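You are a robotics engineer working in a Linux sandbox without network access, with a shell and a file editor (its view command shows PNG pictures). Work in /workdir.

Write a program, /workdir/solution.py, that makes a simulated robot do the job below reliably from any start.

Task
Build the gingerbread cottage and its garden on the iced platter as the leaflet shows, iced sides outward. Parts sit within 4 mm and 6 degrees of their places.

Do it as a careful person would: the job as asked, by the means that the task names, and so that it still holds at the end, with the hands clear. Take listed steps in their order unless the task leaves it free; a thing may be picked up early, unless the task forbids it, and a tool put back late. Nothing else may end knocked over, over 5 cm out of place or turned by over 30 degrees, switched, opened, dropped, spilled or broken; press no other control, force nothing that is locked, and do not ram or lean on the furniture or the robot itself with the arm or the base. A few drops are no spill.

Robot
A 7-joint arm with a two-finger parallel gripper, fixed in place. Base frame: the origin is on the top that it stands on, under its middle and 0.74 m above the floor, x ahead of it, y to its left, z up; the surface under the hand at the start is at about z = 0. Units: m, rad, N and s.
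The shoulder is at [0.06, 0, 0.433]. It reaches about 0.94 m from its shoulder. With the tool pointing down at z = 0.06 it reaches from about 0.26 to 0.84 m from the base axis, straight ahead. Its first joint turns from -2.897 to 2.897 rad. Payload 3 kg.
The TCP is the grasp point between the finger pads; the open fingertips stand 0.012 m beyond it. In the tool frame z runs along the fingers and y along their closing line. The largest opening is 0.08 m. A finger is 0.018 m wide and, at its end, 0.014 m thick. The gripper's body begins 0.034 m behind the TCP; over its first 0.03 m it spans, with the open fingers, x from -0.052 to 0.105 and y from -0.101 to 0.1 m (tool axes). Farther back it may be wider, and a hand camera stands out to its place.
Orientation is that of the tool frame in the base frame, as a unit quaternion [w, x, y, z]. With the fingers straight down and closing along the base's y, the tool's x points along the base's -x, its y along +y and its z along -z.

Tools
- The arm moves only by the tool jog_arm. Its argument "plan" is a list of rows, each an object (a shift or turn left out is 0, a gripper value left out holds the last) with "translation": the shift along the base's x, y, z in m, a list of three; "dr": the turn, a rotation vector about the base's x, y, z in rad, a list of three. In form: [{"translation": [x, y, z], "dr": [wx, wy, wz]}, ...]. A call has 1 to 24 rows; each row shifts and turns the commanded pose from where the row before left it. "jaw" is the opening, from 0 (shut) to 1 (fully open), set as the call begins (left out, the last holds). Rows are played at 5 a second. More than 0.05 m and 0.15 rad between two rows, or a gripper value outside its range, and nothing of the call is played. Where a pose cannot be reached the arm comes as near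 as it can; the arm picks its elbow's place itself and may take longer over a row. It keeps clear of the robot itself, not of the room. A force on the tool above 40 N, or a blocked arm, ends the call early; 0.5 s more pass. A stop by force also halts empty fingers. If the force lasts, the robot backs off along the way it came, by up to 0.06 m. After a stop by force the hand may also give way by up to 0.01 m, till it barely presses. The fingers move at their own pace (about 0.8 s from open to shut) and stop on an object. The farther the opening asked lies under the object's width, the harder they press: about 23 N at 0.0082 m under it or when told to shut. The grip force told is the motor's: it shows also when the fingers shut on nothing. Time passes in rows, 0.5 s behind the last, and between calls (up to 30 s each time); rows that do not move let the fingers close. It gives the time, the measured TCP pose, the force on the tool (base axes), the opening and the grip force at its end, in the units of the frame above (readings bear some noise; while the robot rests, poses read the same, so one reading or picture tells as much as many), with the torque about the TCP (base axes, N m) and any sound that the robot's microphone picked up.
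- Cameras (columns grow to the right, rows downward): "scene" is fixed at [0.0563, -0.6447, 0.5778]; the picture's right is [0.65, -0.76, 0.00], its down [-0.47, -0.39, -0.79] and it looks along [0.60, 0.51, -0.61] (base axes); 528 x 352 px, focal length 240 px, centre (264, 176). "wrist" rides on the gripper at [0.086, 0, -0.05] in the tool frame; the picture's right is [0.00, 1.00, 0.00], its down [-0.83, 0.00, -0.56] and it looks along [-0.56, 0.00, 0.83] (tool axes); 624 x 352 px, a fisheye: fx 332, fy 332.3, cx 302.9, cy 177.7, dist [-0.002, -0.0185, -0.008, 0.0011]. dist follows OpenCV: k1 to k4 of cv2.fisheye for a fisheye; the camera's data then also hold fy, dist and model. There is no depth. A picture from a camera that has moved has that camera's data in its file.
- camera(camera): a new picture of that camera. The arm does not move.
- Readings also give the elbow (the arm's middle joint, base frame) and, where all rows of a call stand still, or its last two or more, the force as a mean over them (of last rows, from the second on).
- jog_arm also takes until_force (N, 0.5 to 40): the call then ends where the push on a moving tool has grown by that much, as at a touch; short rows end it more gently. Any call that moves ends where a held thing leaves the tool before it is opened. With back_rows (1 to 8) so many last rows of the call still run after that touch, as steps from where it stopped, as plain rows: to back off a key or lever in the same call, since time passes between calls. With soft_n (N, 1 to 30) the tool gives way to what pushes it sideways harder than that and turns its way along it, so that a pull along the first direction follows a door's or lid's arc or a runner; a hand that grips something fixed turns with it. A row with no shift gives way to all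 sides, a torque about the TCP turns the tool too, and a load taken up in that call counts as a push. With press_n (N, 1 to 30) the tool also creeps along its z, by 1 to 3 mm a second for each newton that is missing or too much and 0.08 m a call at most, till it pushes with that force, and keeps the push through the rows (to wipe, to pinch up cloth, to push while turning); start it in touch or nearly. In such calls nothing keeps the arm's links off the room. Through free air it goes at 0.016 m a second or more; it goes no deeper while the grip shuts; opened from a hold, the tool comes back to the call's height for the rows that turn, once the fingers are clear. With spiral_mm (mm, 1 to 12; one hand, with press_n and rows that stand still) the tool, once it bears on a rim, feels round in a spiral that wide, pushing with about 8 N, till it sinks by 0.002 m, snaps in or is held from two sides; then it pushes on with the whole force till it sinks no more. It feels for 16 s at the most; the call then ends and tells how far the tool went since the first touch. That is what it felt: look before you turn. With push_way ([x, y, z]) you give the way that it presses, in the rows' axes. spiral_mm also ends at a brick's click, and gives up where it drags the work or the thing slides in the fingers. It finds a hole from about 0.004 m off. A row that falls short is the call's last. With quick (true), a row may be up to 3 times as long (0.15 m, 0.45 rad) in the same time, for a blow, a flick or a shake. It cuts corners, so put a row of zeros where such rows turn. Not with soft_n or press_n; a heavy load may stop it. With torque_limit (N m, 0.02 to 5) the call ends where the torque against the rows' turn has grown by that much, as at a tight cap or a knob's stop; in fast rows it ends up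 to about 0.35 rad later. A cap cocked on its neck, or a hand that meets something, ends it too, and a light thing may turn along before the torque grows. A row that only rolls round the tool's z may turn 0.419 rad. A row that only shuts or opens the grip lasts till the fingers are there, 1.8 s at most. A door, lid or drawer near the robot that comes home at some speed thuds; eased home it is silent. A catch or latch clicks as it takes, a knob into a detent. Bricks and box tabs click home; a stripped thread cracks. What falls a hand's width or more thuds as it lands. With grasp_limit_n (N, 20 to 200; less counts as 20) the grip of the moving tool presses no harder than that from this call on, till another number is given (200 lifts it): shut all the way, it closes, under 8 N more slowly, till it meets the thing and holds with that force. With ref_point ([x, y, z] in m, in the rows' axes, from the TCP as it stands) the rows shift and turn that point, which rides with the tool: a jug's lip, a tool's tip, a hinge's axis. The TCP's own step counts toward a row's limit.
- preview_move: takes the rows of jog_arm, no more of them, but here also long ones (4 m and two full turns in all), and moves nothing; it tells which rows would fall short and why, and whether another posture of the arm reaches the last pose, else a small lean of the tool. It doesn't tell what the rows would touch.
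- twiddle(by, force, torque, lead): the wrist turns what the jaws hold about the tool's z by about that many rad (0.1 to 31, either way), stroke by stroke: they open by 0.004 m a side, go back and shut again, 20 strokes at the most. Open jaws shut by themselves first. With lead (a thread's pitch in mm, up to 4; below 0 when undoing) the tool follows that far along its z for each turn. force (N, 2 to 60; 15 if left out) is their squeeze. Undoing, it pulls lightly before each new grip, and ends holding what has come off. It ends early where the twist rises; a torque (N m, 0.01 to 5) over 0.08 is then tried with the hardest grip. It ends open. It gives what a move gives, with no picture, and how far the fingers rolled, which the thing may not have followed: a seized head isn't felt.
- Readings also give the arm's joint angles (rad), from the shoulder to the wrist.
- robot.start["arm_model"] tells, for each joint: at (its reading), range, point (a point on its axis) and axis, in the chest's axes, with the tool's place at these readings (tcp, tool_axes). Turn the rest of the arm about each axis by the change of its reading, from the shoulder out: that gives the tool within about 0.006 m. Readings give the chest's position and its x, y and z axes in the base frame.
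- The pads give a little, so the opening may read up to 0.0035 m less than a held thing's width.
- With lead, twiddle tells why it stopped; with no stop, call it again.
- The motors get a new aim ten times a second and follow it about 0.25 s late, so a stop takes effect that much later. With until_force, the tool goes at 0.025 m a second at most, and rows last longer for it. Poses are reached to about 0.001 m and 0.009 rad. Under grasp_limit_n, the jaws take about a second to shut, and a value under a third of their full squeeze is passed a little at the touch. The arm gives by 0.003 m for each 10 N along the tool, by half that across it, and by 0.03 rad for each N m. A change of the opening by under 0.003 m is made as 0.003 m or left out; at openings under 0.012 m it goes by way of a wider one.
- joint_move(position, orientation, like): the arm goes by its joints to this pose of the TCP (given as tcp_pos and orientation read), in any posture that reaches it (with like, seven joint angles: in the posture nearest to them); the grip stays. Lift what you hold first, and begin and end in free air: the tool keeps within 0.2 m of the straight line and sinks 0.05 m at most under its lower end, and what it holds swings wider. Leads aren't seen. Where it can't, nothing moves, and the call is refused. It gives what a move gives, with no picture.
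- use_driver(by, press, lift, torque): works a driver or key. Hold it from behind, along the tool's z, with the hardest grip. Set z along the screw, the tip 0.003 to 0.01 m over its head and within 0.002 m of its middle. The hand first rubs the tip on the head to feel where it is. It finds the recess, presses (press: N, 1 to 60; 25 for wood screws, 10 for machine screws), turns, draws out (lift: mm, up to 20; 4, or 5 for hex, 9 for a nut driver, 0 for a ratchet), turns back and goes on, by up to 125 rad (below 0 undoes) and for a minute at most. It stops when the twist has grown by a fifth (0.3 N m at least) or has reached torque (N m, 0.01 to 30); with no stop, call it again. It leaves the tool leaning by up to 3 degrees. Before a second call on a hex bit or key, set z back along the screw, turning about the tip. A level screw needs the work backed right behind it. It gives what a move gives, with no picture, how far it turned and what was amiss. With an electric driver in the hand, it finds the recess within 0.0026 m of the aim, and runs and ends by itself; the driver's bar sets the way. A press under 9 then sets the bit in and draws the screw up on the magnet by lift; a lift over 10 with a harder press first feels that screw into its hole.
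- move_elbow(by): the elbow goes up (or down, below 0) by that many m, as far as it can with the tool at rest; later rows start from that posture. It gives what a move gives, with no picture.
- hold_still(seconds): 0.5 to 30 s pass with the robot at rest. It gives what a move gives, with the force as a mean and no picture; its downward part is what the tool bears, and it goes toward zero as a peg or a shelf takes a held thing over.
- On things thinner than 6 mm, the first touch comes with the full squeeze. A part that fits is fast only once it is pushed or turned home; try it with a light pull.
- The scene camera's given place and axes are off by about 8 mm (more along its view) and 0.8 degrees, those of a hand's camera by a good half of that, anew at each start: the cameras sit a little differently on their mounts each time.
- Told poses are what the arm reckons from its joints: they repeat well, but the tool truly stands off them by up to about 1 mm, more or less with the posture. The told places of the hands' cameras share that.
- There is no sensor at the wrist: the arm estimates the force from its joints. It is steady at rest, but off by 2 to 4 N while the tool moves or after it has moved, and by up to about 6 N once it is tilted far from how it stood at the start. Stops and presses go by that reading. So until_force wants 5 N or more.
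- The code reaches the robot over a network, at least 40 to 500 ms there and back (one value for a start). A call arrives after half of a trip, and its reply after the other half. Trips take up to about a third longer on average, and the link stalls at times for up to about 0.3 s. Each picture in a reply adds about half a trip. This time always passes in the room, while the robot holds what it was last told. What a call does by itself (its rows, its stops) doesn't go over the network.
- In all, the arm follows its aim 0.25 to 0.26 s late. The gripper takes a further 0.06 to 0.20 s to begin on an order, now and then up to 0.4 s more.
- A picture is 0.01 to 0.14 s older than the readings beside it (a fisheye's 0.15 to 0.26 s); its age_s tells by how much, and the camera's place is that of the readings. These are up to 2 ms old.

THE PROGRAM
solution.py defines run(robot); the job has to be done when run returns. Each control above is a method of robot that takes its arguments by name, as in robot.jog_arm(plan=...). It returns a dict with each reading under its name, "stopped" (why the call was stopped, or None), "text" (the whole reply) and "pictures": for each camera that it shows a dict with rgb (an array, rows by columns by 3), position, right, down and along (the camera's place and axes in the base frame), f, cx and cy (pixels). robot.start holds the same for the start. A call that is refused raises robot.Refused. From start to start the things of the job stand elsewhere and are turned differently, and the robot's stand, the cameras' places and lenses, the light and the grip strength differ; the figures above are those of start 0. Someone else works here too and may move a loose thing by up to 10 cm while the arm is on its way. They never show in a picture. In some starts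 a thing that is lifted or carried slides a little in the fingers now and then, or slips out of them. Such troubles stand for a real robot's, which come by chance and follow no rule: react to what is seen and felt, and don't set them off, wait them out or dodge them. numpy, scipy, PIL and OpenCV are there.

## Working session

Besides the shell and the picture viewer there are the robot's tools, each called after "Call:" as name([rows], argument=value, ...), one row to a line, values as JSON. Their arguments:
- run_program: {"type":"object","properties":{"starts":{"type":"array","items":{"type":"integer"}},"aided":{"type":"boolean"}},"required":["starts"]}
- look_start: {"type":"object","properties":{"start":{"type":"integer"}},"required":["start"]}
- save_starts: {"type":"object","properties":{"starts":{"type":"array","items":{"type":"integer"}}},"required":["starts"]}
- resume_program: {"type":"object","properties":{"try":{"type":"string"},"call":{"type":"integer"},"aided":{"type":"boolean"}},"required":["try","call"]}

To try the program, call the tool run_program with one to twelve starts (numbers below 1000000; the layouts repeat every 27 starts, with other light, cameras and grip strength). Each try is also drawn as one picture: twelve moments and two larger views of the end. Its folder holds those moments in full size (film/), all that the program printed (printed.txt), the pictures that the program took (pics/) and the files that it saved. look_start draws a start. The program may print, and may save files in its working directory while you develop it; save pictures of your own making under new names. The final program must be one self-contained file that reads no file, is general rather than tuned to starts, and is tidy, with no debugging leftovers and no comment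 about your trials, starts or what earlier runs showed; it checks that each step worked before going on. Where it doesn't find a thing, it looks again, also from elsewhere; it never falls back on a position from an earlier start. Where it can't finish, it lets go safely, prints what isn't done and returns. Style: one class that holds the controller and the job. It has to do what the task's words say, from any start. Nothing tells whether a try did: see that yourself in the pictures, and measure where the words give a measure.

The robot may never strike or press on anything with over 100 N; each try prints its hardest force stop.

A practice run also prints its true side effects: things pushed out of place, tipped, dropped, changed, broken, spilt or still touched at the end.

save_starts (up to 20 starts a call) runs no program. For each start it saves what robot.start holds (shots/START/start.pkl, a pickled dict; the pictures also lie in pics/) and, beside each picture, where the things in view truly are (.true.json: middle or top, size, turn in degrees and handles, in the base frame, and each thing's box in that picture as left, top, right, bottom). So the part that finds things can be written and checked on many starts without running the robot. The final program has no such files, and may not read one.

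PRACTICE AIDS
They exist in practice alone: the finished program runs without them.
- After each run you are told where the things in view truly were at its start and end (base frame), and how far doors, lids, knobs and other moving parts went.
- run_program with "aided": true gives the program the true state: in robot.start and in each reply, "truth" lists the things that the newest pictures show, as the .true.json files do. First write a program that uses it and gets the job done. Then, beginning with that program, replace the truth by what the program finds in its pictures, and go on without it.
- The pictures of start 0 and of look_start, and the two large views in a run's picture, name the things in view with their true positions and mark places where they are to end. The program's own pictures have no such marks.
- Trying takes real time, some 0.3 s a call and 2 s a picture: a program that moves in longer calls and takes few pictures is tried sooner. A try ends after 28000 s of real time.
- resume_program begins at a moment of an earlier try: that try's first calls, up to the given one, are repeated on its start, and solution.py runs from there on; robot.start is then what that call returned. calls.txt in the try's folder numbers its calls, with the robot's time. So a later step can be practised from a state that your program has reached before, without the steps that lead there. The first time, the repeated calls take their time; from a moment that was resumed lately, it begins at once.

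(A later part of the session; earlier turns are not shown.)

```bash
cd /workdir; grep -n "" runs/037_start200/log.txt | sed -n '/plan yellow/,$p' | cut -c1-230 | head -70
```

```text
67:[396 795] plan yellow lollipop grip [ 0.  0. 57.] [ 0.  0. -1.] [1. 0. 0.] goal [60. 75. 24.  0. -0.  0.] 0.7
68:[404 819]  meas yellow lollipop [ -0.6 359.9  12.    0.    0.    0.1] d [-0.4 -0.9  0.   0.   0.  -1.5] 94 0.8 arm [-0.1  0.   0. ] true [  0. 359.  46.] y90.0 t0
69:[418 852]  release [60.5 75.  23.5  0.1  0.1 -0.3] arm [-0.1 -0.5 -0.2] 258 0.75 true [62. 75. 58.] y90.0 t0
70:[435 882]  meas yellow lollipop [60.5 75.  23.5  0.1  0.1 -0.3] d [ 0.  0.  0.  0. -0. -0.] 91 0.54 arm [ 0.4  0.1 -0.5] true [62. 75. 58.] y90.0 t0
71:[435 882] plan pink lollipop grip [ 0.  0. 57.] [ 0.  0. -1.] [-1.  0.  0.] goal [ 40. 118.  24.   0.  -0.   0.] 1.0
72:[441 898]  meas pink lollipop [ 79.7 360.   12.    0.    0.   -0. ] d [-0.5 -0.7  0.   0.   0.  -0.7] 72 0.73 arm [ 0.4  0.2 -0.6] true [ 80. 359.  46.] y90.0 t0
73:[455 929]  release [ 40.2 117.9  24.8  -0.1  -0.3   0.1] arm [ 0.3  0.3 -0.1] 162 0.84 true [ 40. 117.  58.] y90.0 t0
74:[472 956]  meas pink lollipop [ 39.9 116.5  24.  -11.1   0.8   2.3] d [ -0.3  -1.3  -0.8 -10.9   1.1   2.3] 108 0.61 arm [ 0.7 -0.1 -0.6] true [ 40. 122.  58.] y90.0 t11
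75:[472 956] plan pink lollipop grip [ 0.  0. 57.] [ 0.  0. -1.] [1. 0. 0.] goal [ 40. 118.  24.   0.  -0.   0.] 0.8
76:[478 972]  meas pink lollipop [ 40.2 116.3  24.  -12.2  -1.5   1.7] d [ 0.3 -0.3 -0.  -1.2 -2.2 -0.8] 67 0.55 arm [ 0.2 -0.4 -0.2] true [ 40. 122.  58.] y90.0 t11
77:[490 1000]  release [ 39.8 118.4  24.    0.1  -0.3  -0.1] arm [-0.1  0.  -0.3] 212 0.91 true [ 40. 116.  58.] y90.0 t2
78:[509 1036]  meas pink lollipop [ 43.2 118.4  24.    1.8 -19.7   3.1] d [  3.3   0.    0.    1.7 -19.4   3.2] 110 0.69 arm [ 0.7 -0.2 -0.3] true [ 31. 116.  56.] y95.0 t20
79:[509 1036] plan pink lollipop grip [11.  0. 57.] [-0.57  0.   -0.82] [0. 1. 0.] goal [  80.3  360.7   12.    -0.    -0.  -179.3] 3.9
80:[515 1052]  meas pink lollipop [ 43.2 118.4  24.    1.8 -19.7   3.1] d [ 0.  0.  0.  0. -0.  0.] 19 0.29 arm [ 0.4 -0.2 -0.7] true [ 31. 116.  56.] y95.0 t20
81:[515 1052] TROUBLE Stuck('the pink lollipop is not where it was')
82:[515 1052] LOST pink lollipop
83:[532 1084] REVIEW door:0.76/230 hear:0.63/82 wall:0.83/166 wall:0.79/43 roof:0.69/268 roof:0.80/55 cand:0.74/110 fork:0.83/331 arch:0.80/366 fenc:0.40/42 fenc:0.73/371 yell:0.55/261 pink:0.29/65!LOST
84:[533 1088]  found pink lollipop [  41.8  118.7   24.    31.1    5.7 -175.8] 164 0.6 true [ 31. 116.  56.] y95.0 t20
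85:[533 1088] recognise 5 False 6.5
86:[550 1121]  found pink lollipop [ 41.4 118.4  23.7   3.4 -18.5  -2.2] 328 0.61 true [ 31. 116.  56.] y95.0 t20
87:[550 1121] recognise 10 False 10.2
88:[550 1121] plan pink lollipop grip [ 0.  0. 57.] [ 0.   -0.77 -0.64] [-1.  0.  0.] goal [ 40. 118.  24.   0.  -0.   0.] 0.4
89:[555 1140]  meas pink lollipop [ 36.  115.2  20.1  -0.6 -13.2   2.2] d [-6.1 -3.6 -1.6 -3.3  5.4  4.9] 54 0.5 arm [ 0.8 -0.6 -0.5] true [ 31. 116.  56.] y95.0 t20
90:[565 1162] STOP jog_arm stopped in row 5: the force on the tool changed by as much as was asked; the commanded pose now lies on the row's line, as far alo [-1.1, -0.6, -4.8] []
91:[569 1167] STOP jog_arm stopped in row 5: the force on the tool changed by as much as was asked; the commanded pose now lies on the row's line, as far alo [-3.2, -2.5, -3.8] []
92:[572 1172]  release [ 40.1 117.1  24.1   0.2   0.1   0. ] arm [ 3.6  0.4 -0.5] 138 0.41 true [ 36. 116.  62.] y90.0 t2
93:[589 1201]  meas pink lollipop [ 37.3 117.5  24.   -2.9  19.2   2.9] d [-2.8  0.4 -0.1 -3.1 19.1  2.9] 80 0.56 arm [ 4.6  0.1 -0.6] true [ 45. 119.  56.] y97.0 t21
94:[589 1201] plan pink lollipop grip [ 0.  0. 57.] [ 0.  0. -1.] [1. 0. 0.] goal [ 40. 118.  24.   0.  -0.   0.] 0.7
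95:[595 1215]  meas pink lollipop [ 37.3 117.5  24.   -2.9  19.2   2.9] d [ 0.  0.  0. -0. -0. -0.] 43 0.36 arm [ 3.2 -0.2  0.3] true [ 45. 119.  56.] y97.0 t21
96:[595 1215] TROUBLE Stuck('the pink lollipop is not where it was')
97:[595 1215] LOST pink lollipop
98:[624 1268]  meas yellow lollipop [56.5 74.9 24.   0.  19.2  1.9] d [-4.  -0.1  0.5 -0.1 19.1  2.1] 88 0.63 arm [ 3.9 -0.2 -0.5] true [65. 75. 57.] y91.0 t18
99:[624 1268] REVIEW door:0.48/151 hear:0.53/53 wall:0.65/122 wall:0.88/49 roof:0.53/132 roof:0.84/44 cand:0.87/55 fork:0.61/213 arch:0.77/136 fenc:0.52/107 fenc:0.72/360 yell:0.63/140!OFF pink:0.36/121!LOST
100:[625 1273]  found pink lollipop [ 38.1 118.4  24.5  -1.2  18.6   6.5] 176 0.68 true [ 45. 119.  56.] y97.0 t21
101:[625 1273] recognise 5 False 6.6
102:[640 1301] recognise 10 False 8.4
103:[655 1331] REVIEW door:0.62/375 hear:0.52/143 wall:0.69/127 wall:0.80/118 roof:0.72/346 roof:0.62/285 cand:0.88/435 fork:0.45/223 arch:0.71/356 fenc:0.62/542 fenc:0.65/601 yell:0.49/276 pink:0.68/260!LOST
104:[656 1334]  found pink lollipop [ 38.  118.7  24.2  -1.1  19.1   0. ] 186 0.69 true [ 45. 119.  56.] y97.0 t21
105:[656 1334] recognise 5 False 7.1
106:[671 1363] recognise 10 False 8.1
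107:[686 1398] REVIEW door:0.72/40 hear:0.67/57 wall:0.57/129 wall:0.81/43 roof:0.83/107 roof:0.38/39 cand:0.94/71 fork:0.59/172 arch:0.82/250 fenc:0.42/226 fenc:0.62/312 yell:0.54/190 pink:0.69/268!LOST
108:[687 1400]  found pink lollipop [ 39.1 116.8  24.5  -3.6  17.3  11.3] 135 0.6 true [ 45. 119.  56.] y97.0 t21
109:[687 1400] recognise 5 False 6.2
110:[702 1428] recognise 10 False 7.0
111:[728 1478]  meas forked tree [-40.9  99.7  23.7  -0.   -0.2   1.3] d [-0.6 -1.1 -0.  -0.1 -0.2  1.3] 190 0.83 arm [ 3.6  0.6 -0.1] true [-43.  98.  68.] y91.0 t0
112:[728 1478] REVIEW door:0.71/70 hear:0.48/89 wall:0.71/116 wall:0.00/0 roof:0.71/141 roof:0.00/1 cand:0.36/69 fork:0.83/229 arch:0.65/240 fenc:0.16/70 fenc:0.70/140 yell:0.61/61 pink:0.60/226!LOST
113:[729 1480] recognise 5 False 3.9
114:[744 1506] REVIEW door:0.62/211 hear:0.59/114 wall:0.96/25 wall:0.95/114 roof:0.25/4 roof:0.75/214 cand:0.85/155 fork:0.44/9 arch:0.41/101 fenc:0.53/620 fenc:0.55/282 yell:0.29/72 pink:0.60/226!LOST
115:[745 1509] recognise 5 False 4.0
116:[745 1509] TROUBLE Stuck('the pink lollipop was not found')
117:[745 1509] LOST pink lollipop
118:[761 1541] REVIEW door:0.64/207 hear:0.76/79 wall:0.74/156 wall:0.90/88 roof:0.62/214 roof:0.87/46 cand:0.85/100 fork:0.81/324 arch:0.79/351 fenc:0.59/234 fenc:0.64/631 yell:0.52/270 pink:0.60/226!LOST
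119:[762 1544]  found pink lollipop [  39.2  118.5   24.6  -25.3   -1.4 -170.8] 178 0.64 true [ 45. 119.  56.] y97.0 t21
120:[762 1544] recognise 5 False 6.0
121:[776 1572]  found pink lollipop [  38.8  118.4   24.1  -26.1   -1.8 -170.5] 371 0.65 true [ 45. 119.  56.] y97.0 t21
122:[776 1572] recognise 10 False 11.8
123:[776 1572] plan yellow lollipop grip [ 0.  0. 57.] [ 0.  0. -1.] [1. 0. 0.] goal [60. 75. 24.  0. -0.  0.] 0.8
124:[781 1592]  meas yellow lollipop [55.6 75.2 23.8 -0.1 19.5  1. ] d [-0.8  0.2 -0.4 -0.   0.3 -0.8] 49 0.41 arm [ 2.8 -1.2 -0.3] true [65. 75. 57.] y91.0 t18
125:[791 1619]  release [60.  75.3 23.3  0.2 -0.1  0.1] arm [ 3.6  0.6 -0.2] 134 0.35 true [57. 74. 58.] y90.0 t1
126:[810 1652]  meas yellow lollipop [56.1 75.9 23.1  2.1 21.5 -1.8] d [-3.9  0.6 -0.2  2.  21.5 -2. ] 73 0.56 arm [ 4.   0.3 -0.1] true [66. 73. 56.] y87.0 t20
127:[810 1652] plan yellow lollipop grip [ 0.  0. 57.] [ 0.  0. -1.] [1. 0. 0.] goal [60. 75. 24.  0. -0.  0.] 0.8
128:[816 1667]  meas yellow lollipop [58.  76.3 23.2  3.9 19.   3.6] d [ 1.7  0.5  0.8  0.8 -2.3  5.6] 46 0.39 arm [ 3.2 -1.   0.1] true [66. 73. 56.] y87.0 t20
129:[827 1694]  release [59.6 75.3 23.5  0.1  0.1  0. ] arm [3.5 0.8 0.1] 197 0.52 true [57. 74. 58.] y90.0 t2
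130:[846 1729]  meas yellow lollipop [ 59.9  73.5  24.  -12.6   0.8   1.5] d [  0.3  -1.8   0.5 -12.8   0.7   1.5] 100 0.55 arm [ 3.5  0.6 -0.2] true [57. 79. 58.] y91.0 t12
131:[846 1729] plan yellow lollipop grip [ 0.  0. 57.] [ 0.  0. -1.] [1. 0. 0.] goal [60. 75. 24.  0. -0.  0.] 0.5
132:[852 1744]  meas yellow lollipop [ 60.3  73.1  24.  -13.6  -2.2   1.4] d [ 0.4 -0.4 -0.1 -1.  -3.  -0.5] 54 0.45 arm [ 3.4 -0.2 -0. ] true [57. 79. 58.] y91.0 t12
133:[864 1774]  release [59.8 75.8 23.8  0.3  0.1  0. ] arm [2.9 1.  0.1] 197 0.56 true [58. 71. 59.] y91.0 t5
134:[883 1808]  meas yellow lollipop [60.3 77.  24.  11.8 -2.   1.9] d [ 0.5  1.2  0.2 11.4 -2.1  1.9] 77 0.44 arm [3.  0.9 0. ] true [58. 68. 58.] y90.0 t12
135:[883 1808] plan yellow lollipop grip [ 0.  0. 57.] [ 0.  0. -1.] [1. 0. 0.] goal [60. 75. 24.  0. -0.  0.] 0.4
136:[889 1823]  meas yellow lollipop [60.2 76.  24.  10.2 -2.4  5.9] d [-0.1 -0.9  0.2 -1.5 -0.   4.1] 54 0.44 arm [2.6 0.5 0.1] true [58. 68. 58.] y90.0 t12
```

```bash
cd /workdir; for f in x2 x3 x4 x7 x8; do echo "#### $f"; cat src/$f.py | cut -c1-220; done
```

```text
#### x2

RACK=[('door gable',-5,-285),('heart gable',-85,-285),('wall',0,250),('wall',80,250),('roof',80,-285),('roof',160,-285),('candy stick',165,0),('forked tree',-85,210),('arched tree',-85,315),('fence',160,210),('fence',160
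def nominal(b):
    W=b.platter.pose
    b.parts=[Record(name=m,shape=KINDS[m].shape,pose=W@frame(x,y,21 if 'stick' in m else 12),found=True,place=None,views=[]) for m,x,y in RACK]
    for p in b.parts: p.home=p.pose
    b.racks=[Record(shape=KINDS[p.name].rack,pose=p.pose.copy(),name=p.name) for p in b.parts if KINDS[p.name].rack]
def tr(P,name):
    t=P.last['truth']; t=t if isinstance(t,list) else t['things']; c=[x for x in t if all(w in x['name'] for w in name.split())]
    return c[0] if c else {'tilt':-1}
def run(robot):
    np.set_printoptions(suppress=True, linewidth=200); P = Proxy(robot); b = Dev(P); out=[]
    b.find_platter(); b.calibrate(); nominal(b); rng=np.random.default_rng(int(abs(b.mount[0,3])*1e4))
    for part,target in zip(b.parts[11:],LEAFLET[11:]):
        fails=0
        for n in range(9):
            try:
                if not part.found:
                    fails+=1
                    if fails>2: break
                    t=tr(P,part.name); h=b.platter.pose@target.pose@frame(z=7); z=unit(np.array(t['centre'])*1000-h[:3,3])
                    if t['tilt']>25 or z[2]<.9: break
                    x=unit(np.cross(h[:3,1],z)); h[:3,:3]=np.array([x,np.cross(z,x),z]).T; part.pose=h@frame(z=-7); part.found=True; P.log('SEED')
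                hold,goal=b.plan(part,target); b.measure(part,hold); t0=tr(P,part.name)['tilt']
                lean=np.degrees(np.arccos(part.pose[2,2]))
                if lean<2.5: part.pose=frame(*centre_of(part),np.degrees(np.arctan2(part.pose[1,0],part.pose[0,0])))@frame(*-part.shape.centre)
                b.pick(part,hold); g=(P.last['opening'],P.last['gripper_force'])
                tool=lambda h: shifted(goal.pose,UP*h)@inv(part.in_hand)
                b.travel(tool(25)); b.register([b.look()]); i0=P.n
                mode=rng.choice(['gap','zero','press','hard','relax']); op=rng.choice([10.5,15,15,25])
                b.follow([tool(17)],5); b.follow([tool(3)],2,until_force=10)
                b.follow([tool({'gap':1.5,'zero':0,'press':-1.2,'hard':-3.5,'relax':-3}[mode])],1)
                if mode=='relax': b.follow([tool(0)],1)
                b.look(); i1=P.n; t1=tr(P,part.name); F=P.last.get('wrist_force'); part.pose=b.tool@part.in_hand; rel=b.rel(part.pose)
                b.held=None; b.follow([],jaw=op/80); b.look(); t2=tr(P,part.name)['tilt']
                b.set_jaws(15); b.follow([b.tool@frame(z=-35)],8)
                out.append(dict(name=part.name,n=n,t0=t0,mode=str(mode),op=op,i0=i0,i1=i1,t1=t1,t2=t2,rel=rel,g=g,in_hand=part.in_hand,hold=hold.pose,err=b.arm_error))
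                try: b.inspect(part)
                finally:
                    out[-1]['t3']=tr(P,part.name); P.log('TRIAL',t0,mode,op,rel,t1['tilt'],t2,out[-1]['t3']['tilt']); pickle.dump(out,open('out.pkl','wb'))
            except (Stuck,Dropped) as e:
                P.log('TROUBLE',repr(e))
                if b.held: return
#### x3

RACK=[('door gable',-5,-285),('heart gable',-85,-285),('wall',0,250),('wall',80,250),('roof',80,-285),('roof',160,-285),('candy stick',165,0),('forked tree',-85,210),('arched tree',-85,315),('fence',160,210),('fence',160
def nominal(b):
    W=b.platter.pose
    b.parts=[Record(name=m,shape=KINDS[m].shape,pose=W@frame(x,y,21 if 'stick' in m else 12),found=True,place=None,views=[]) for m,x,y in RACK]
    for p in b.parts: p.home=p.pose
    b.racks=[Record(shape=KINDS[p.name].rack,pose=p.pose.copy(),name=p.name) for p in b.parts if KINDS[p.name].rack]
def tr(P,name):
    t=P.last['truth']; t=t if isinstance(t,list) else t['things']; c=[x for x in t if all(w in x['name'] for w in name.split())]
    return c[0] if c else {'tilt':-1}
def run(robot):
    np.set_printoptions(suppress=True, linewidth=200); P = Proxy(robot); b = Dev(P); out=[]
    b.find_platter(); b.calibrate(); nominal(b); rng=np.random.default_rng(int(abs(b.mount[0,3])*1e4))
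    for part,target in zip(b.parts[11:],LEAFLET[11:]):
        fails=0
        for n in range(8):
            try:
                if not part.found:
                    fails+=1
                    if fails>2: break
                    t=tr(P,part.name); h=b.platter.pose@target.pose@frame(z=7); z=unit(np.array(t['centre'])*1000-h[:3,3])
                    if t['tilt']>25 or z[2]<.9: break
                    x=unit(np.cross(h[:3,1],z)); h[:3,:3]=np.array([x,np.cross(z,x),z]).T; part.pose=h@frame(z=-7); part.found=True; P.log('SEED')
                hold,goal=b.plan(part,target); b.measure(part,hold); t0=tr(P,part.name)['tilt']
                hold.shut=rng.choice([5.5,6.2])
                b.pick(part,hold); g=(P.last['opening'],P.last['gripper_force'])
                tool=lambda h,y=0: shifted(goal.pose@frame(y=y),UP*h)@inv(part.in_hand)
                b.travel(tool(25)); b.register([b.look()]); i0=P.n
                mode=rng.choice([0.7,0,-1.2]); dither=rng.random()<.5
                b.follow([tool(17)],5); b.follow([tool(2)],2,until_force=10)
                if dither:
                    for y in (2,-.9,0): b.follow([tool(2,y)],1)
                b.follow([tool(mode)],.5)
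                b.look(); i1=P.n; t1=tr(P,part.name); part.pose=b.tool@part.in_hand; rel=b.rel(part.pose); g1=b.squeeze
                b.held=None; b.follow([],jaw=32/80); b.follow([]); t2=tr(P,part.name)['tilt']
                b.follow([b.tool@frame(z=-35)],8)
                out.append(dict(name=part.name,n=n,t0=t0,mode=mode,dither=dither,shut=hold.shut,i0=i0,i1=i1,t1=t1,t2=t2,rel=rel,g=g,g1=g1,in_hand=part.in_hand,hold=hold.pose,err=b.arm_error))
                try: b.inspect(part)
                finally:
                    out[-1]['t3']=tr(P,part.name); P.log('TRIAL',t0,mode,dither,g,rel,t1['tilt'],t2,out[-1]['t3']['tilt']); pickle.dump(out,open('out.pkl','wb'))
            except (Stuck,Dropped) as e:
                P.log('TROUBLE',repr(e))
                if b.held: return
    for k,z,w,soft in ((7,66,56,1),(8,66,56,0),(9,30,60,1),(10,30,60,0),(0,89,70.6,1),(1,89,70.6,0)):
        part=b.parts[k]
        try:
            for side in (1,-1):
                T=part.pose@grip((0,0,z),np.array([0,0,-1.]),np.array([0,side,0.]),w).pose
                if b.reachable(T) and b.reachable(T@frame(z=-45)) and b.room(T,2,79,part)>0: break
            else: P.log('RIM no reach',part.name); continue
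            b.set_jaws(80); b.travel(T@frame(z=-45)); b.follow([T],4,until_force=10)
            b.follow([],jaw=(w-1.5)/80 if soft else 0,grasp_limit_n=20); a=(P.last['opening'],P.last['gripper_force']); b.follow([])
            P.log('RIM',part.name,soft,a,P.last['opening'],P.last['gripper_force']); b.follow([],jaw=1); b.follow([T@frame(z=-45)],8)
        except Stuck as e: P.log('RIM trouble',repr(e))
#### x4

RACK=[('door gable',-5,-285),('heart gable',-85,-285),('wall',0,250),('wall',80,250),('roof',80,-285),('roof',160,-285),('candy stick',165,0),('forked tree',-85,210),('arched tree',-85,315),('fence',160,210),('fence',160
def nominal(b):
    W=b.platter.pose
    b.parts=[Record(name=m,shape=KINDS[m].shape,pose=W@frame(x,y,21 if 'stick' in m else 12),found=True,place=None,views=[]) for m,x,y in RACK]
    for p in b.parts: p.home=p.pose
    b.racks=[Record(shape=KINDS[p.name].rack,pose=p.pose.copy(),name=p.name) for p in b.parts if KINDS[p.name].rack]
def tr(P,name):
    t=P.last['truth']; t=t if isinstance(t,list) else t['things']; c=[x for x in t if all(w in x['name'] for w in name.split())]
    return c[0] if c else {'tilt':-1}
def guide(b,part,target,end,press,spot,P):
    goal=b.platter.pose@target.pose
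    top=carry_points(inv(goal)@part.pose,[0,0,68])[:2]
    def tool(xy,lift,yaw):
        r=norm(xy); return goal@frame(*xy,np.sqrt(68**2-(1.1*r)**2)+0.02*r+lift,yaw=yaw,pitch=180)@frame(0,spot,-12)
    b.set_jaws(0)
    yaws=[y for y in (0,180,90,270) if all(b.room(tool(p,0,y),3,1,part)>2 and b.reachable(tool(p,0,y)) for p in (top,end))]
    if not yaws: raise Stuck('no yaw')
    yaw=min(yaws,key=lambda y:gap(b.tool,tool(top,0,y))[1])
    b.travel(tool(top,14,yaw)); b.register([b.look()])
    b.follow([tool(top,3,yaw)],4); F0=P.last['wrist_force'][2]; b.follow([tool(top,-press,yaw)],1); F1=P.last['wrist_force'][2]; ta=tr(P,part.name)['tilt']
    b.follow([tool(p,-press,yaw) for p in np.linspace(top,end,4)[1:]],1); F2=P.last['wrist_force'][2]; tb=tr(P,part.name)['tilt']
    b.follow([tool(end,2,yaw)],.4); b.follow([tool(end,20,yaw)],6)
    lean=(end-[0,0]); part.pose=goal@twist(np.r_[0,0,0,-lean[1]/60,lean[0]/60,0],(0,0,7)); part.views=[]
    return dict(yaw=yaw,top=top.round(1),F=(round(F1-F0,1),round(F2-F0,1)),ta=ta,tb=tb,tc=tr(P,part.name)['tilt'],tyaw=tr(P,part.name)['yaw'])
def run(robot):
    np.set_printoptions(suppress=True, linewidth=200); P = Proxy(robot); b = Dev(P); out=[]
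    b.find_platter(); b.calibrate(); nominal(b); rng=np.random.default_rng(int(abs(b.mount[0,3])*1e4))
    for part,target in zip(b.parts[11:],LEAFLET[11:]):
        try:
            hold,goal=b.plan(part,target); b.measure(part,hold); b.pick(part,hold)
            tool=lambda h,y=0: shifted(goal.pose@frame(y=y),UP*h)@inv(part.in_hand)
            b.travel(tool(25)); b.register([b.look()]); b.follow([tool(17)],5); b.follow([tool(0)],2,until_force=10)
            part.pose=b.tool@part.in_hand; b.let_go(32); b.inspect(part); P.log('FIRST',tr(P,part.name)['tilt'])
            G=b.platter.pose@target.pose
            if gap(G,part.pose)[1]>90: part.pose=part.pose@frame(yaw=180)
            for n in range(N):
                if part.pose[2,2]>np.cos(np.radians(3)):
                    a=rng.uniform(0,6.28); r=guide(b,part,target,9*np.array([np.cos(a),np.sin(a)]),1.2,7,P); P.log('KNOCK',r); b.inspect(part)
                top=carry_points(inv(G)@part.pose,[0,0,68])[:2]; press=rng.choice([.6,1.2,2.]); spot=rng.choice([0,7]); over=rng.choice([0.5,1.5]); t0=tr(P,part.name)['tilt']
                r=guide(b,part,target,-over*unit(top),press,spot,P); b.inspect(part)
                r.update(t0=t0,press=press,spot=spot,over=over,t3=tr(P,part.name)['tilt']); out.append(r); P.log('TRIAL',{k:(float(v) if np.isscalar(v) else v) for k,v in r.items()}); pickle.dump(out,open('out.pkl','wb')
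        except (Stuck,Dropped) as e:
            P.log('TROUBLE',repr(e))
            if b.held: return
N=5
#### x7

def run(robot):
    np.set_printoptions(suppress=True, linewidth=200); P = Proxy(robot); b = Dev(P); out=[]
    b.find_platter(); b.calibrate(); nominal(b); rng=np.random.default_rng(int(abs(b.mount[0,3])*1e4)); t0=time.time()
    part,target=b.parts[11],LEAFLET[11]; G=b.platter.pose@target.pose
    def T():
        t=tr(P,part.name); return (t['tilt'],)+tuple(carry_points(inv(G),np.array(t['centre'])*1000)[:2].round().astype(int).tolist()) if t['tilt']>=0 else (-1,0,0)
    fails=0
    while time.time()-t0<900 and fails<4:
        try:
            if not b.held:
                if not part.found:
                    t=tr(P,part.name); h=G@frame(z=7); z=unit(np.array(t['centre'])*1000-h[:3,3])
                    if t['tilt']>25 or z[2]<.9: break
                    x=unit(np.cross(h[:3,1],z)); h[:3,:3]=np.array([x,np.cross(z,x),z]).T; part.pose=h@frame(z=-7); part.found=True
                KINDS[part.name].grips=KINDS[part.name].grips[:2]
                hold,goal=b.plan(part,b.goals(part,target)); b.measure(part,hold); b.pick(part,hold)
                tool=lambda h,y=0: shifted(goal.pose@frame(x=y),UP*h)@inv(part.in_hand)
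                b.travel(tool(25)); b.register([b.look()]); b.follow([tool(17)],5); b.follow([tool(2)],2,until_force=10)
            mode=float(rng.choice([1.,0,-1.])); op=float(rng.choice([8.3,9,10])); sweep=float(rng.choice([0,1,1.5]))
            b.follow([tool(mode)],1); i=P.n; b.look(); r=[T()]; rel=b.rel(b.tool@part.in_hand)[:3]-target.pose[:3,3]; o0=b.opening
            b.held=None; b.follow([],jaw=op/80); b.follow([]); o1=b.opening; r.append(T()); b.look()
            if sweep:
                b.follow([tool(mode,sweep)],.5); b.follow([tool(mode,-sweep)],.5); b.follow([tool(mode)],.5)
            r.append(T()); b.look()
            b.follow([],jaw=26/80); b.follow([]); r.append(T()); b.look()
            P.log('TRIAL',i,mode,op,sweep,rel.round(1),round(o0,1),round(o1,1),*r)
            if r[-1][0]>=0 and abs(r[-1][2])<=1 and r[-1][0]<3:
                b.follow([tool(0)],1); b.follow([],jaw=0,grasp_limit_n=20); b.held=part; b.follow([tool(3)],1)
            else:
                part.pose=b.tool@part.in_hand; b.follow([b.tool@frame(z=-35)],8); b.inspect(part)
        except (Stuck,Dropped) as e:
            P.log('TROUBLE',repr(e)); fails+=1
#### x8

def run(robot):
    np.set_printoptions(suppress=True, linewidth=200); P = Proxy(robot); b = Dev(P)
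    b.find_platter(); b.calibrate(); nominal(b); rng=np.random.default_rng(int(abs(b.mount[0,3])*1e4))
    modes=[(26,0,20),(13,0,20),(13,6.6,20),(13,5.6,20),(13,4,20),(13,6.6,200),(13,5.6,200),(26,6.6,20),(26,5,20),(20,6.2,200)]
    order=rng.permutation(len(modes))
    for k,i in enumerate([0,1,4,5,2,3,7,8,9,10]):
        part=b.parts[i]; pre,ask,lim=modes[order[k]]
        try:
            hold=b.holds(part,part.pose)[0]; tool=part.pose@hold.pose
            b.set_jaws(26); b.travel(tool@frame(z=-35)); b.follow([tool],5,until_force=10); out=[]
            for n in range(6):
                b.follow([],jaw=pre/80); b.follow([],jaw=ask/80,grasp_limit_n=lim); o=(b.opening,b.squeeze); b.follow([])
                out.append(f"{o[0]:.1f}/{o[1]:.0f}>{b.opening:.1f}/{b.squeeze:.0f}")
                if b.opening<5.6: break
            P.log('MODE',pre,ask,lim,part.name[:6],' '.join(out))
            b.follow([],jaw=20/80); b.follow([tool@frame(z=-35)],8)
        except (Stuck,Dropped,IndexError) as e: P.log('TROUBLE',repr(e))
```

```bash
cd /workdir; for f in x9 x10; do echo "#### $f"; cat src/$f.py | cut -c1-240; done; grep -h TRIAL runs/03[2-6]*/log.txt | cut -c1-170 | head -70
```

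```text
#### x9

def run(robot):
    np.set_printoptions(suppress=True, linewidth=200); P = Proxy(robot); b = Dev(P)
    b.find_platter(); b.calibrate(); nominal(b); rng=np.random.default_rng(int(abs(b.mount[0,3])*1e4)); t0=time.time()
    for k in ('yellow lollipop','pink lollipop'): KINDS[k].grips=KINDS[k].grips[:2]
    fails=0; k=11; n=0; W=b.platter.pose; spot=0
    def T():
        t=tr(P,part.name); return t['tilt']
    while time.time()-t0<1300 and fails<5 and P.n<1250:
        part=b.parts[k]
        try:
            if not part.found:
                t=tr(P,part.name); h=G@frame(z=8); z=unit(np.array(t['centre'])*1000-h[:3,3])
                if t['tilt']>25 or z[2]<.9: break
                x=unit(np.cross(h[:3,1],z)); h[:3,:3]=np.array([x,np.cross(z,x),z]).T; part.pose=h@frame(z=-8); part.found=True
            target=LEAFLET[11+spot]; G=W@target.pose
            goals=[place(part.name,G@frame(yaw=y),14) for y in (0,180)]
            hold,goal=b.plan(part,goals); b.measure(part,hold); lean=b.rel(part.pose)[3:5]; b.pick(part,hold); o0=b.opening; n+=1
            press=.6; cage=float(rng.choice([1.5,2.8])); th=float(rng.choice([1.,2.5])); pre=float(rng.choice([.3,.8])); H=float(rng.choice([2.6,3.6])); s=rng.choice([-1,1])
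            tool=lambda h: shifted(goal.pose,UP*h)@inv(part.in_hand)
            rest=lambda h,x=0: shifted(goal.pose@frame(x)@frame(s*pre,0,RIM,pitch=s*th)@frame(z=-RIM),UP*h)@inv(part.in_hand)
            b.travel(tool(25)); i=P.n+1; b.register([b.look()]); b.follow([tool(17)],5); b.follow([tool(2)],2,until_force=10)
            b.follow([rest(1.5)],1); b.follow([rest(-press)],1); e=six(inv(rest(0)@part.in_hand)@b.tool@part.in_hand); r=[T()]
            b.held=None; b.follow([],jaw=(o0+cage)/80); b.follow([]); r.append(T()); gp=b.opening-o0-.6
            d=H+gp/2-(pre+43*np.radians(th)); b.follow([rest(0,s*d)],.4); r.append(T())
            b.follow([],jaw=26/80); part.pose=b.tool@part.in_hand; b.follow([b.tool@frame(z=-35)],8); r.append(T())
            try: b.measure(part,hold)
            finally:
                m=np.degrees(np.arccos(part.pose[2,2])).round(1); ax=np.degrees(goal.pose[:3,:2].T@part.pose[:3,2])*[s,1]
                P.log('TRIAL',th,pre,H,round(gp,1),'|',round(e[0]*s,1),*e[1:3],'|',round(o0,1),'|',*r,'|',*ax.round().astype(int),'F' if n==1 else '')
            part.views=[]
        except (Stuck,Dropped) as e:
            P.log('TROUBLE',repr(e)); fails+=1
            if b.held: break
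#### x10

def run(robot):
    np.set_printoptions(suppress=True, linewidth=200); P = Proxy(robot); b = Dev(P)
    b.find_platter(); b.calibrate(); nominal(b); rng=np.random.default_rng(int(abs(b.mount[0,3])*1e4)); t0=time.time()
    for k in ('yellow lollipop','pink lollipop'): KINDS[k].grips=KINDS[k].grips[:2]
    fails=0; k=11; W=b.platter.pose; part=b.parts[k]; G=W@LEAFLET[11].pose
    def T():
        t=tr(P,part.name); return t['tilt']
    def Y():
        t=tr(P,part.name); return round((t['yaw']-np.degrees(np.arctan2(W[1,0],W[0,0]))+45)%90-45)
    def insert():
        goals=[place(part.name,G@frame(yaw=y),14) for y in (0,180)]
        hold,goal=b.plan(part,goals); b.measure(part,hold); b.pick(part,hold); o0=b.opening
        tool=lambda h: shifted(goal.pose,UP*h)@inv(part.in_hand)
        b.travel(tool(25)); b.register([b.look()]); b.follow([tool(17)],5); b.follow([tool(2)],2,until_force=10)
        b.follow([tool(-1.5)],1); b.held=None; b.follow([],jaw=(o0+2.8)/80); b.follow([])
        b.follow([],jaw=26/80); part.pose=b.tool@part.in_hand; b.follow([b.tool@frame(z=-35)],8)
        b.measure(part,hold); P.log('INSERT',T(),Y()); part.views=[]
        return hold,goal.pose@hold.pose
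    def push(start,end,R,step):
        """head goes from start to end (xy in G frame)"""
        d=unit(end-start); Rl=inv(G)@R; k=int(abs(d[1])>abs(d[0])); n=np.eye(2)[k]*np.sign(d[k])
        if k: b.set_jaws(0.5); off=-n*22+[7,0]
        else: b.set_jaws(34); off=n*(b.opening/2-3.3)
        def at(xy,z=0):
            M=Rl.copy(); M[:3,3]=np.r_[xy+off,HEAD+5+z]; return G@M
        b.travel(at(start-5*d,32)); b.follow([at(start-5*d)],8); b.follow([at(start-1.5*d)],2)
        r=[T()]
        if step<1:
            b.follow([at(end-4*d)],1); r.append(T())
        b.follow([at(end)],step); r.append(T()); e=(inv(G)@b.tool)[:2,3]-off-end
        b.follow([at(end-3*d)],.5); r.append(T()); b.follow([at(end-6*d),at(end-6*d,32)],5); r.append(T())
        return 'xy'[k],round(e@d,1),r
    def head(): return carry_points(inv(G)@part.pose,HEAD*UP)[:2]
    hold,R=insert()
    while time.time()-t0<1200 and fails<4 and P.n<1250:
        try:
            h=head(); y0=Y()
            if abs(y0)>10 or T()>25:
                hold,R=insert(); continue
            if T()<7:
                a=np.radians(rng.choice([0,90,90,180,270,270])+rng.normal(0,12)); push(h,8*np.array([np.cos(a),np.sin(a)]),R,2); H=None
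            else:
                H=float(rng.choice([2,2.8,3.6,4.4])); res=push(h,-unit(h)*H,R,.4)
            b.set_jaws(20); b.measure(part,hold); part.views=[]
            if H: P.log('TRIAL',H,*res,'| from',h.round(1),y0,'to',head().round(1),Y(),'OK' if T()<6 else '')
        except (Stuck,Dropped) as e:
            P.log('TROUBLE',repr(e)); fails+=1
            if b.held or not part.found: break
[49 97] TRIAL 38 F 0.0 0.0 | 0.8 1.5 0 0 | 0.1 -0.3 2.8 0.1 | 0.3 -0.2 -0.1 0.1 -0.1 | 7.0 7.9 | (0, 1, -1) (1, 1, -1) (11, 5, 3) (11, 5, 3)
[74 140] TRIAL 60 R -6.7 8.9 | 0.3 1.5 1.1 1 | -0.3 0.8 2.0 -0.1 | -0.3 0.9 -0.2 0.0 0.0 | 7.0 7.9 | (0, 1, 1) (0, 1, 1) (0, 1, 1) (0, 1, 1)
[96 179] TRIAL 85 F 0.0 0.0 | 1.5 1.5 0 0 | -0.0 -0.2 2.6 0.0 | 0.2 0.1 -0.5 0.0 -0.1 | 7.0 7.9 | (0, 2, 1) (0, 1, 0) (11, 5, 2) (11, 5, 2)
[122 221] TRIAL 107 R -4.5 9.8 | 1.5 2.8 0.0 3 | -0.1 -0.4 1.5 -0.3 | 0.7 -0.0 -0.6 -0.2 0.0 | 6.8 9.7 | (0, 2, 1) (10, 1, -5) (10, 1, -5) (10, 1, -5)
[149 266] TRIAL 133 R 10.4 -0.7 | 0.8 2.8 -1.6 3 | -0.2 -1.4 1.3 0.1 | 0.1 -1.4 -0.2 0.1 -0.0 | 6.8 9.7 | (1, 2, -1) (0, 2, -2) (0, 2, -2) (0, 2, -2)
[171 306] TRIAL 160 F 0.0 0.0 | 1.5 1.5 0 0 | -0.0 -0.2 3.6 0.1 | 0.7 0.2 3.5 0.1 -0.0 | 6.5 8.8 | (1, 2, 0) (0, 1, 0) (11, 6, -4) (11, 6, -4)
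[199 353] TRIAL 182 R 6.5 9.4 | 1.5 1.5 1.6 3 | 0.2 1.0 1.5 -0.2 | 0.2 1.4 -0.1 0.1 -0.3 | 6.8 7.7 | (0, 2, 0) (10, 2, -6) (10, 2, -6) (10, 2, -6)
[227 400] TRIAL 210 R 11.0 0.0 | 0.8 1.5 -1.1 3 | 0.3 -1.5 1.7 0.2 | 0.2 -1.7 -0.2 -0.1 0.0 | 6.8 7.7 | (2, 2, -3) (10, 2, 2) (10, 2, 2) (10, 2, 2)
[249 438] TRIAL 238 R -10.2 0.1 | 0.8 1.5 0.0 0 | -0.1 -0.1 1.7 0.1 | 0.2 0.3 -0.0 0.1 0.1 | 6.8 7.7 | (1, 2, -3) (0, 2, -2) (11, 6, -6) (11, 6, -6)
[275 482] TRIAL 260 R 7.4 8.6 | 0.8 2.8 -1.6 2 | -0.3 -1.3 1.7 0.1 | -0.0 -2.0 -0.4 0.0 0.1 | 6.8 9.7 | (1, 3, -4) (0, 3, -4) (0, 3, -4) (0, 3, -4)
[299 522] TRIAL 286 F 0.0 0.0 | 1.5 2.8 0 2 | 0.1 -0.2 1.0 -0.1 | 0.2 -0.2 -0.6 -0.1 -0.0 | 6.8 9.7 | (0, 3, -2) (0, 3, -3) (0, 3, -3) (0, 3, -3)
[325 565] TRIAL 310 F 0.0 0.0 | 1.5 2.8 0 3 | 0.3 0.5 2.7 0.3 | 0.8 0.5 2.6 -0.0 -0.2 | 6.3 8.8 | (1, 3, -2) (0, 2, -3) (11, 6, -7) (11, 6, -7)
[353 612] TRIAL 336 R 7.8 8.2 | 0.3 2.8 1.6 3 | 0.3 1.8 1.3 0.1 | 0.4 1.8 0.2 0.1 -0.1 | 6.8 9.7 | (1, 3, -2) (3, 3, -1) (3, 3, -1) (3, 3, -1)
[377 652] TRIAL 364 F 0.0 0.0 | 0.8 1.5 0 2 | -0.2 0.1 1.7 -0.0 | -0.2 -0.1 -0.5 -0.0 -0.1 | 6.8 7.6 | (2, 3, -3) (10, 3, 1) (10, 3, 1) (10, 3, 1)
[405 697] TRIAL 388 R -9.5 0.5 | 0.8 2.8 1.6 3 | -0.7 1.7 1.4 -0.0 | -0.0 1.8 0.1 -0.0 -0.3 | 6.8 9.5 | (1, 3, -2) (0, 3, -2) (0, 3, -2) (0, 3, -2)
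[430 738] TRIAL 416 F 0.0 0.0 | 0.8 2.8 0 3 | -0.2 0.2 1.3 0.1 | -0.2 0.3 -0.2 0.1 0.4 | 6.8 9.5 | (1, 2, -2) (10, 2, -8) (10, 2, -8) (10, 2, -8)
[455 781] TRIAL 441 R 10.7 -0.6 | 1.5 2.8 1.1 1 | -0.2 0.8 1.5 0.0 | 0.1 0.6 -0.9 -0.2 0.0 | 6.8 9.5 | (3, 2, -2) (2, 2, -2) (2, 2, -2) (2, 2, -2)
[481 824] TRIAL 466 F 0.0 0.0 | 0.3 1.5 0 3 | 0.5 -0.3 1.2 0.0 | -0.3 -0.3 -0.4 0.0 -0.0 | 6.8 7.6 | (2, 3, -3) (10, 3, 1) (10, 3, 1) (10, 3, 1)
[509 870] TRIAL 492 R -9.4 -0.1 | 0.3 1.5 1.6 3 | 0.2 1.3 1.1 0.1 | 0.0 1.9 0.4 0.1 -0.0 | 6.8 7.6 | (0, 3, -2) (10, 3, -8) (10, 3, -8) (10, 3, -8)
[535 912] TRIAL 520 R 10.9 0.2 | 1.5 2.8 0.0 3 | -0.1 -0.0 1.2 0.3 | 0.2 -0.0 -0.7 -0.1 -0.0 | 6.8 9.5 | (2, 3, -2) (10, 2, 1) (10, 2, 1) (10, 2, 1)
[562 956] TRIAL 546 R -9.4 -0.5 | 0.8 2.8 1.1 3 | 0.1 0.8 1.4 -0.1 | 0.1 1.0 0.1 0.0 -0.0 | 6.8 9.5 | (0, 2, -3) (10, 2, -9) (10, 2, -9) (10, 2, -9)
[588 1000] TRIAL 573 R 11.4 0.3 | 0.8 1.5 -1.1 2 | 0.3 -0.8 1.7 0.0 | -0.2 -0.8 -1.4 -0.0 0.2 | 6.8 7.6 | (1, 2, -4) (2, 2, -6) (11, -2, -2) (11, -2, -2)
[616 1046] TRIAL 599 R -5.4 -9.1 | 0.3 2.8 -1.6 3 | 0.2 -1.2 1.6 0.1 | 0.2 -1.6 -0.3 0.0 -0.1 | 6.8 9.5 | (0, 2, -5) (1, 3, -6) (1, 3, -6) (1, 3, -6)
[639 1084] TRIAL 627 F 0.0 0.0 | 1.5 2.8 0 1 | 0.1 -0.3 0.7 -0.1 | 0.3 -0.2 0.2 -0.1 0.0 | 6.8 9.5 | (0, 2, -4) (0, 2, -4) (0, 2, -4) (0, 2, -4)
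[661 1122] TRIAL 650 F 0.0 0.0 | 0.3 1.5 0 0 | -0.1 0.1 1.8 0.0 | 0.0 0.0 0.3 0.0 0.1 | 6.8 7.6 | (0, 3, -4) (10, 2, -9) (10, 2, -9) (10, 2, -9)
[689 1168] TRIAL 672 R 11.1 0.1 | 0.3 1.5 1.6 3 | 0.1 1.3 1.8 -0.2 | -0.2 2.1 -0.1 0.2 0.3 | 6.8 7.6 | (2, 2, -2) (10, 2, 1) (10, 2, 1) (10, 2, 1)
[717 1214] TRIAL 700 R -10.0 0.3 | 0.3 2.8 -1.1 3 | -0.2 -0.7 2.3 -0.0 | 0.2 -0.7 2.3 -0.0 0.1 | 6.8 8.8 | (0, 2, -4) (0, 2, -4) (0, 2, -4) (0, 2, -4)
[739 1252] TRIAL 728 F 0.0 0.0 | 1.5 2.8 0 0 | -0.0 0.3 2.0 0.1 | 0.5 0.3 -0.1 0.1 -0.1 | 6.8 9.5 | (0, 2, -3) (0, 2, -3) (0, 2, -3) (0, 2, -3)
[761 1290] TRIAL 750 F 0.0 0.0 | 0.8 1.5 0 0 | 0.1 -0.2 1.9 0.1 | 0.2 -0.3 -0.3 0.1 0.0 | 6.8 7.6 | (0, 2, -3) (0, 2, -3) (0, 3, -3) (0, 3, -3)
[784 1329] TRIAL 772 F 0.0 0.0 | 0.8 2.8 0 1 | -0.2 -0.2 1.8 -0.0 | 0.2 -0.0 0.1 -0.0 -0.2 | 6.8 9.5 | (0, 2, -3) (0, 2, -3) (0, 2, -3) (0, 2, -3)
[806 1366] TRIAL 795 F 0.0 0.0 | 0.8 2.8 0 0 | -0.3 0.2 2.1 -0.0 | -0.3 0.1 -0.5 -0.0 0.1 | 6.8 9.5 | (0, 2, -3) (0, 2, -3) (0, 2, -3) (0, 2, -3)
[828 1405] TRIAL 817 F 0.0 0.0 | 1.5 2.8 0 0 | -0.4 0.2 1.5 0.0 | -0.1 0.1 0.1 -0.1 0.0 | 6.8 9.5 | (0, 2, -2) (0, 2, -2) (0, 2, -2) (0, 2, -2)
[851 1444] TRIAL 839 F 0.0 0.0 | 1.5 2.8 0 1 | -0.2 0.3 1.0 -0.0 | -0.0 0.3 -0.4 -0.0 0.0 | 6.8 9.5 | (0, 2, -2) (10, 2, -8) (10, 2, -8) (10, 2, -8)
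[879 1490] TRIAL 862 R 10.7 0.7 | 0.3 1.5 -1.1 3 | 0.0 -1.4 1.5 -0.2 | 0.1 -1.5 -0.5 -0.1 0.4 | 6.8 7.6 | (1, 2, -3) (0, 2, -3) (0, 2, -3) (0, 2, -3)
[52 90] TRIAL 36 F 0.0 0.0 | 1.5 2.8 0 2 | 0.4 -0.0 1.9 -0.0 | 0.7 0.3 -0.1 -0.0 0.1 | 7.0 10.0 | (0, 2, 1) (0, 1, 2) (0, 1, 2) (0, 1, 2)
[75 123] TRIAL 63 F 0.0 0.0 | 1.5 1.5 0 1 | 0.4 -0.2 2.1 0.0 | 0.3 0.5 -0.1 0.0 -0.0 | 7.0 8.2 | (0, 0, 2) (10, 0, 6) (10, 0, 6) (10, 0, 6)
[103 162] TRIAL 86 R -10.1 0.2 | 1.5 1.5 -1.1 3 | -0.0 -1.0 1.6 0.1 | 0.3 -1.1 -0.2 -0.1 -0.1 | 7.0 8.0 | (1, 1, -1) (4, 1, -2) (4, 1, -2) (4, 1, -2)
[125 196] TRIAL 114 F 0.0 0.0 | 0.3 1.5 0 0 | 0.3 0.3 13.9 -0.1 | 2.2 1.2 9.0 0.4 -0.3 | 7.0 8.0 | (4, 3, 4) (90, 61, -39) (90, 61, -39) (90, 61, -39)
[52 86] TRIAL 39 F -0.0 0.0 | 0.3 2.8 0 2 | -0.4 -0.0 1.3 0.0 | 0.1 -0.3 0.6 0.0 -0.1 | 6.5 9.0 | (0, 0, -1) (0, 0, -1) (0, 0, -1) (0, 0, -1)
[74 120] TRIAL 63 F -0.0 0.0 | 0.3 1.5 0 0 | -0.3 -0.2 2.6 -0.0 | -0.3 -0.2 0.4 0.2 0.0 | 6.5 7.1 | (1, 0, 1) (1, 0, 2) (2, 0, 3) (2, 0, 3)
[100 158] TRIAL 85 F -0.0 0.0 | 1.5 2.8 0 3 | 0.0 -0.2 1.6 0.2 | 0.2 -0.4 0.2 -0.0 0.1 | 6.5 9.0 | (0, 0, -1) (0, 0, -1) (0, 0, -1) (0, 0, -1)
[125 195] TRIAL 111 F -0.0 0.0 | 1.5 1.5 0 3 | 0.1 0.0 0.9 -0.1 | 0.1 0.3 -0.3 0.0 -0.1 | 6.5 8.8 | (1, 0, 1) (0, 0, 2) (0, 0, 2) (0, 0, 2)
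[147 228] TRIAL 136 F -0.0 0.0 | 0.8 2.8 0 0 | 0.2 -0.1 1.4 0.1 | 0.2 0.2 0.3 0.1 0.0 | 6.5 9.0 | (0, 0, -1) (0, 0, -1) (0, 0, -1) (0, 0, -1)
[173 266] TRIAL 158 F -0.0 0.0 | 0.8 2.8 0 3 | 0.1 0.4 1.0 0.0 | 0.3 -1.1 0.2 0.1 -0.1 | 6.1 8.0 | (0, 0, 0) (11, 0, 6) (11, 0, 6) (11, 0, 6)
[199 304] TRIAL 184 R -11.1 -0.2 | 0.3 1.5 0.0 3 | -0.4 0.0 1.6 -0.1 | -0.1 0.0 0.2 -0.1 0.0 | 6.1 8.2 | (1, 0, 1) (11, 0, -4) (11, 0, -4) (11, 0, -4)
[226 344] TRIAL 210 R 10.4 -0.9 | 0.3 2.8 -1.6 3 | 0.1 -1.5 1.6 -0.1 | 0.0 -1.8 0.4 -0.0 -0.0 | 6.1 8.2 | (0, 0, -1) (0, 0, -1) (0, 0, -1) (0, 0, -1)
[250 380] TRIAL 237 F -0.0 0.0 | 1.5 2.8 0 2 | 0.1 0.1 1.2 0.1 | 0.4 0.3 0.2 0.0 -0.1 | 6.1 8.2 | (0, 0, -1) (11, 0, 4) (11, 0, 4) (11, 0, 4)
[276 418] TRIAL 261 R -11.4 0.5 | 1.5 1.5 0.0 3 | 0.0 0.2 1.5 0.2 | 0.5 -0.1 -0.9 0.1 -0.0 | 6.1 8.2 | (3, 0, -2) (11, 0, -6) (11, 0, -6) (11, 0, -6)
[306 471] TRIAL 289 R 10.4 -0.7 | 0.3 1.5 1.6 3 | -0.2 1.3 1.9 -0.0 | 0.0 1.1 -0.1 -0.1 -0.1 | 6.1 8.0 | (0, 0, 0) (0, 0, 0) (11, 0, -6) (11, 0, -6)
[334 512] TRIAL 317 R 10.4 -0.2 | 0.3 2.8 -1.6 3 | 0.2 -1.3 0.7 0.3 | -0.2 -1.4 -0.1 0.1 0.1 | 6.1 8.0 | (1, 0, -3) (11, 0, 3) (11, 0, 3) (11, 0, 3)
[364 568] TRIAL 347 R -11.2 -0.5 | 1.5 1.5 1.1 3 | 0.4 0.3 1.8 0.1 | -0.6 0.9 -2.5 -0.2 -0.0 | 5.7 8.0 | (2, -1, -1) (11, 0, 3) (11, 0, 3) (11, 0, 3)
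[388 605] TRIAL 375 R -11.7 -0.8 | 1.5 1.5 0.0 2 | 0.2 0.3 1.1 0.0 | 0.2 0.5 -0.1 0.0 -0.1 | 6.1 8.0 | (1, 0, -2) (11, 0, -7) (11, 0, -7) (11, 0, -7)
[417 654] TRIAL 402 R 10.6 -0.8 | 0.3 2.8 -1.6 2 | 0.3 -1.4 2.0 0.1 | 0.0 -1.8 -0.6 0.1 -0.2 | 6.1 10.1 | (1, 0, -3) (10, -1, 2) (10, -1, 2) (10, -1, 2)
[443 692] TRIAL 428 R -10.7 -1.9 | 1.5 1.5 0.0 3 | 0.1 -0.9 1.4 0.0 | 0.5 -0.3 -0.2 0.2 0.1 | 6.1 8.0 | (1, 0, -4) (11, 0, -8) (11, 0, -8) (11, 0, -8)
[469 730] TRIAL 454 R 10.4 -0.1 | 0.3 1.5 0.0 3 | -0.3 0.1 1.4 0.2 | -0.3 -0.3 -0.4 0.0 0.1 | 6.1 8.0 | (0, 0, -3) (1, -1, -3) (1, -1, -3) (1, -1, -3)
[491 763] TRIAL 480 F -0.0 0.0 | 0.8 1.5 0 0 | -0.3 0.2 2.4 -0.0 | -0.3 0.4 -0.6 -0.0 -0.2 | 6.1 8.0 | (0, 0, -2) (0, 0, -2) (0, 0, -2) (0, 0, -2)
[513 797] TRIAL 502 F -0.0 0.0 | 0.3 1.5 0 0 | 0.0 -0.2 2.0 0.0 | -0.1 -0.0 0.1 0.1 -0.0 | 5.9 7.8 | (1, 0, -4) (0, 0, -4) (0, 0, -4) (0, 0, -4)
[536 832] TRIAL 524 F -0.0 0.0 | 0.3 2.8 0 1 | 0.2 0.3 1.4 -0.0 | 0.5 -0.0 -0.0 -0.0 -0.3 | 5.9 9.7 | (1, 0, -2) (1, 1, -2) (1, 1, -2) (1, 1, -2)
[558 866] TRIAL 547 F -0.0 0.0 | 1.5 1.5 0 0 | 0.2 0.2 1.8 -0.1 | 0.4 0.5 -0.1 -0.1 -0.1 | 5.9 7.1 | (0, 0, -4) (0, 0, -4) (0, 0, -4) (0, 0, -4)
[580 901] TRIAL 569 F -0.0 0.0 | 0.8 2.8 0 0 | -0.3 0.2 2.4 0.1 | -0.1 0.5 -0.5 0.1 0.1 | 5.7 9.5 | (0, 0, -1) (2, 1, -2) (12, 5, -6) (12, 5, -6)
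[608 942] TRIAL 591 R 6.0 9.4 | 0.3 2.8 -1.6 3 | 0.4 -1.5 1.5 0.2 | 0.3 -1.7 0.1 0.1 -0.4 | 5.7 9.5 | (1, 0, -4) (2, 0, -4) (2, 0, -4) (2, 0, -4)
[634 983] TRIAL 619 F -0.0 0.0 | 0.8 1.5 0 3 | -0.3 0.3 1.3 0.0 | -0.5 0.4 -0.1 0.1 -0.1 | 5.7 6.7 | (2, -1, -4) (11, -1, -9) (11, -1, -9) (11, -1, -9)
[656 1018] TRIAL 645 R 10.5 -1.1 | 1.5 1.5 0.0 0 | 0.2 0.3 1.8 0.1 | -0.1 0.3 -0.6 0.1 0.2 | 5.7 7.1 | (0, 0, -4) (1, -1, -3) (0, -1, -3) (0, -1, -3)
[682 1056] TRIAL 667 F -0.0 0.0 | 0.3 1.5 0 3 | -0.8 -0.3 1.2 -0.0 | -0.1 -0.4 -0.4 -0.0 0.3 | 5.7 7.1 | (0, 0, -3) (0, 0, -3) (12, 4, 0) (12, 4, 0)
[710 1109] TRIAL 695 R -9.0 10.6 | 0.3 2.8 -1.6 2 | 0.1 -1.3 2.1 0.1 | 0.1 -1.5 -0.1 0.1 -0.0 | 5.7 9.0 | (2, 0, -5) (2, -1, -5) (16, -7, -3) (16, -7, -3)
[736 1149] TRIAL 721 R -0.0 -16.5 | 0.8 1.5 0.0 3 | 0.0 -0.1 2.2 0.2 | -0.2 0.2 -1.0 0.2 -0.1 | 5.7 6.3 | (0, -1, -3) (11, -1, 2) (11, -1, 2) (11, -1, 2)
[764 1191] TRIAL 747 R -12.4 -0.8 | 0.8 1.5 1.1 3 | -0.2 0.8 1.4 -0.3 | 0.3 1.0 -1.2 0.2 -0.2 | 5.7 6.3 | (1, 0, -3) (0, 0, -2) (12, -5, -6) (12, -5, -6)
[792 1233] TRIAL 775 R 6.7 -10.6 | 1.5 2.8 1.1 3 | -0.3 1.7 1.7 0.2 | -0.6 1.4 -0.5 0.2 0.1 | 5.7 9.0 | (1, -1, -1) (11, -1, -7) (11, -1, -7) (11, -1, -7)
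[814 1267] TRIAL 803 R 10.1 -1.0 | 0.3 2.8 0.0 0 | -0.2 -0.1 2.2 -0.1 | 0.0 -0.1 -0.5 -0.2 -0.0 | 5.7 9.0 | (5, -1, -1) (11, -2, 2) (11, -2, 2) (11, -2, 2)
[842 1308] TRIAL 825 R -11.5 -0.8 | 0.3 2.8 1.1 3 | 0.1 0.9 1.5 -0.2 | -0.3 1.3 -0.3 -0.0 0.0 | 5.7 9.0 | (1, -2, -2) (2, -1, -1) (15, 5, -6) (15, 5, -6)
```

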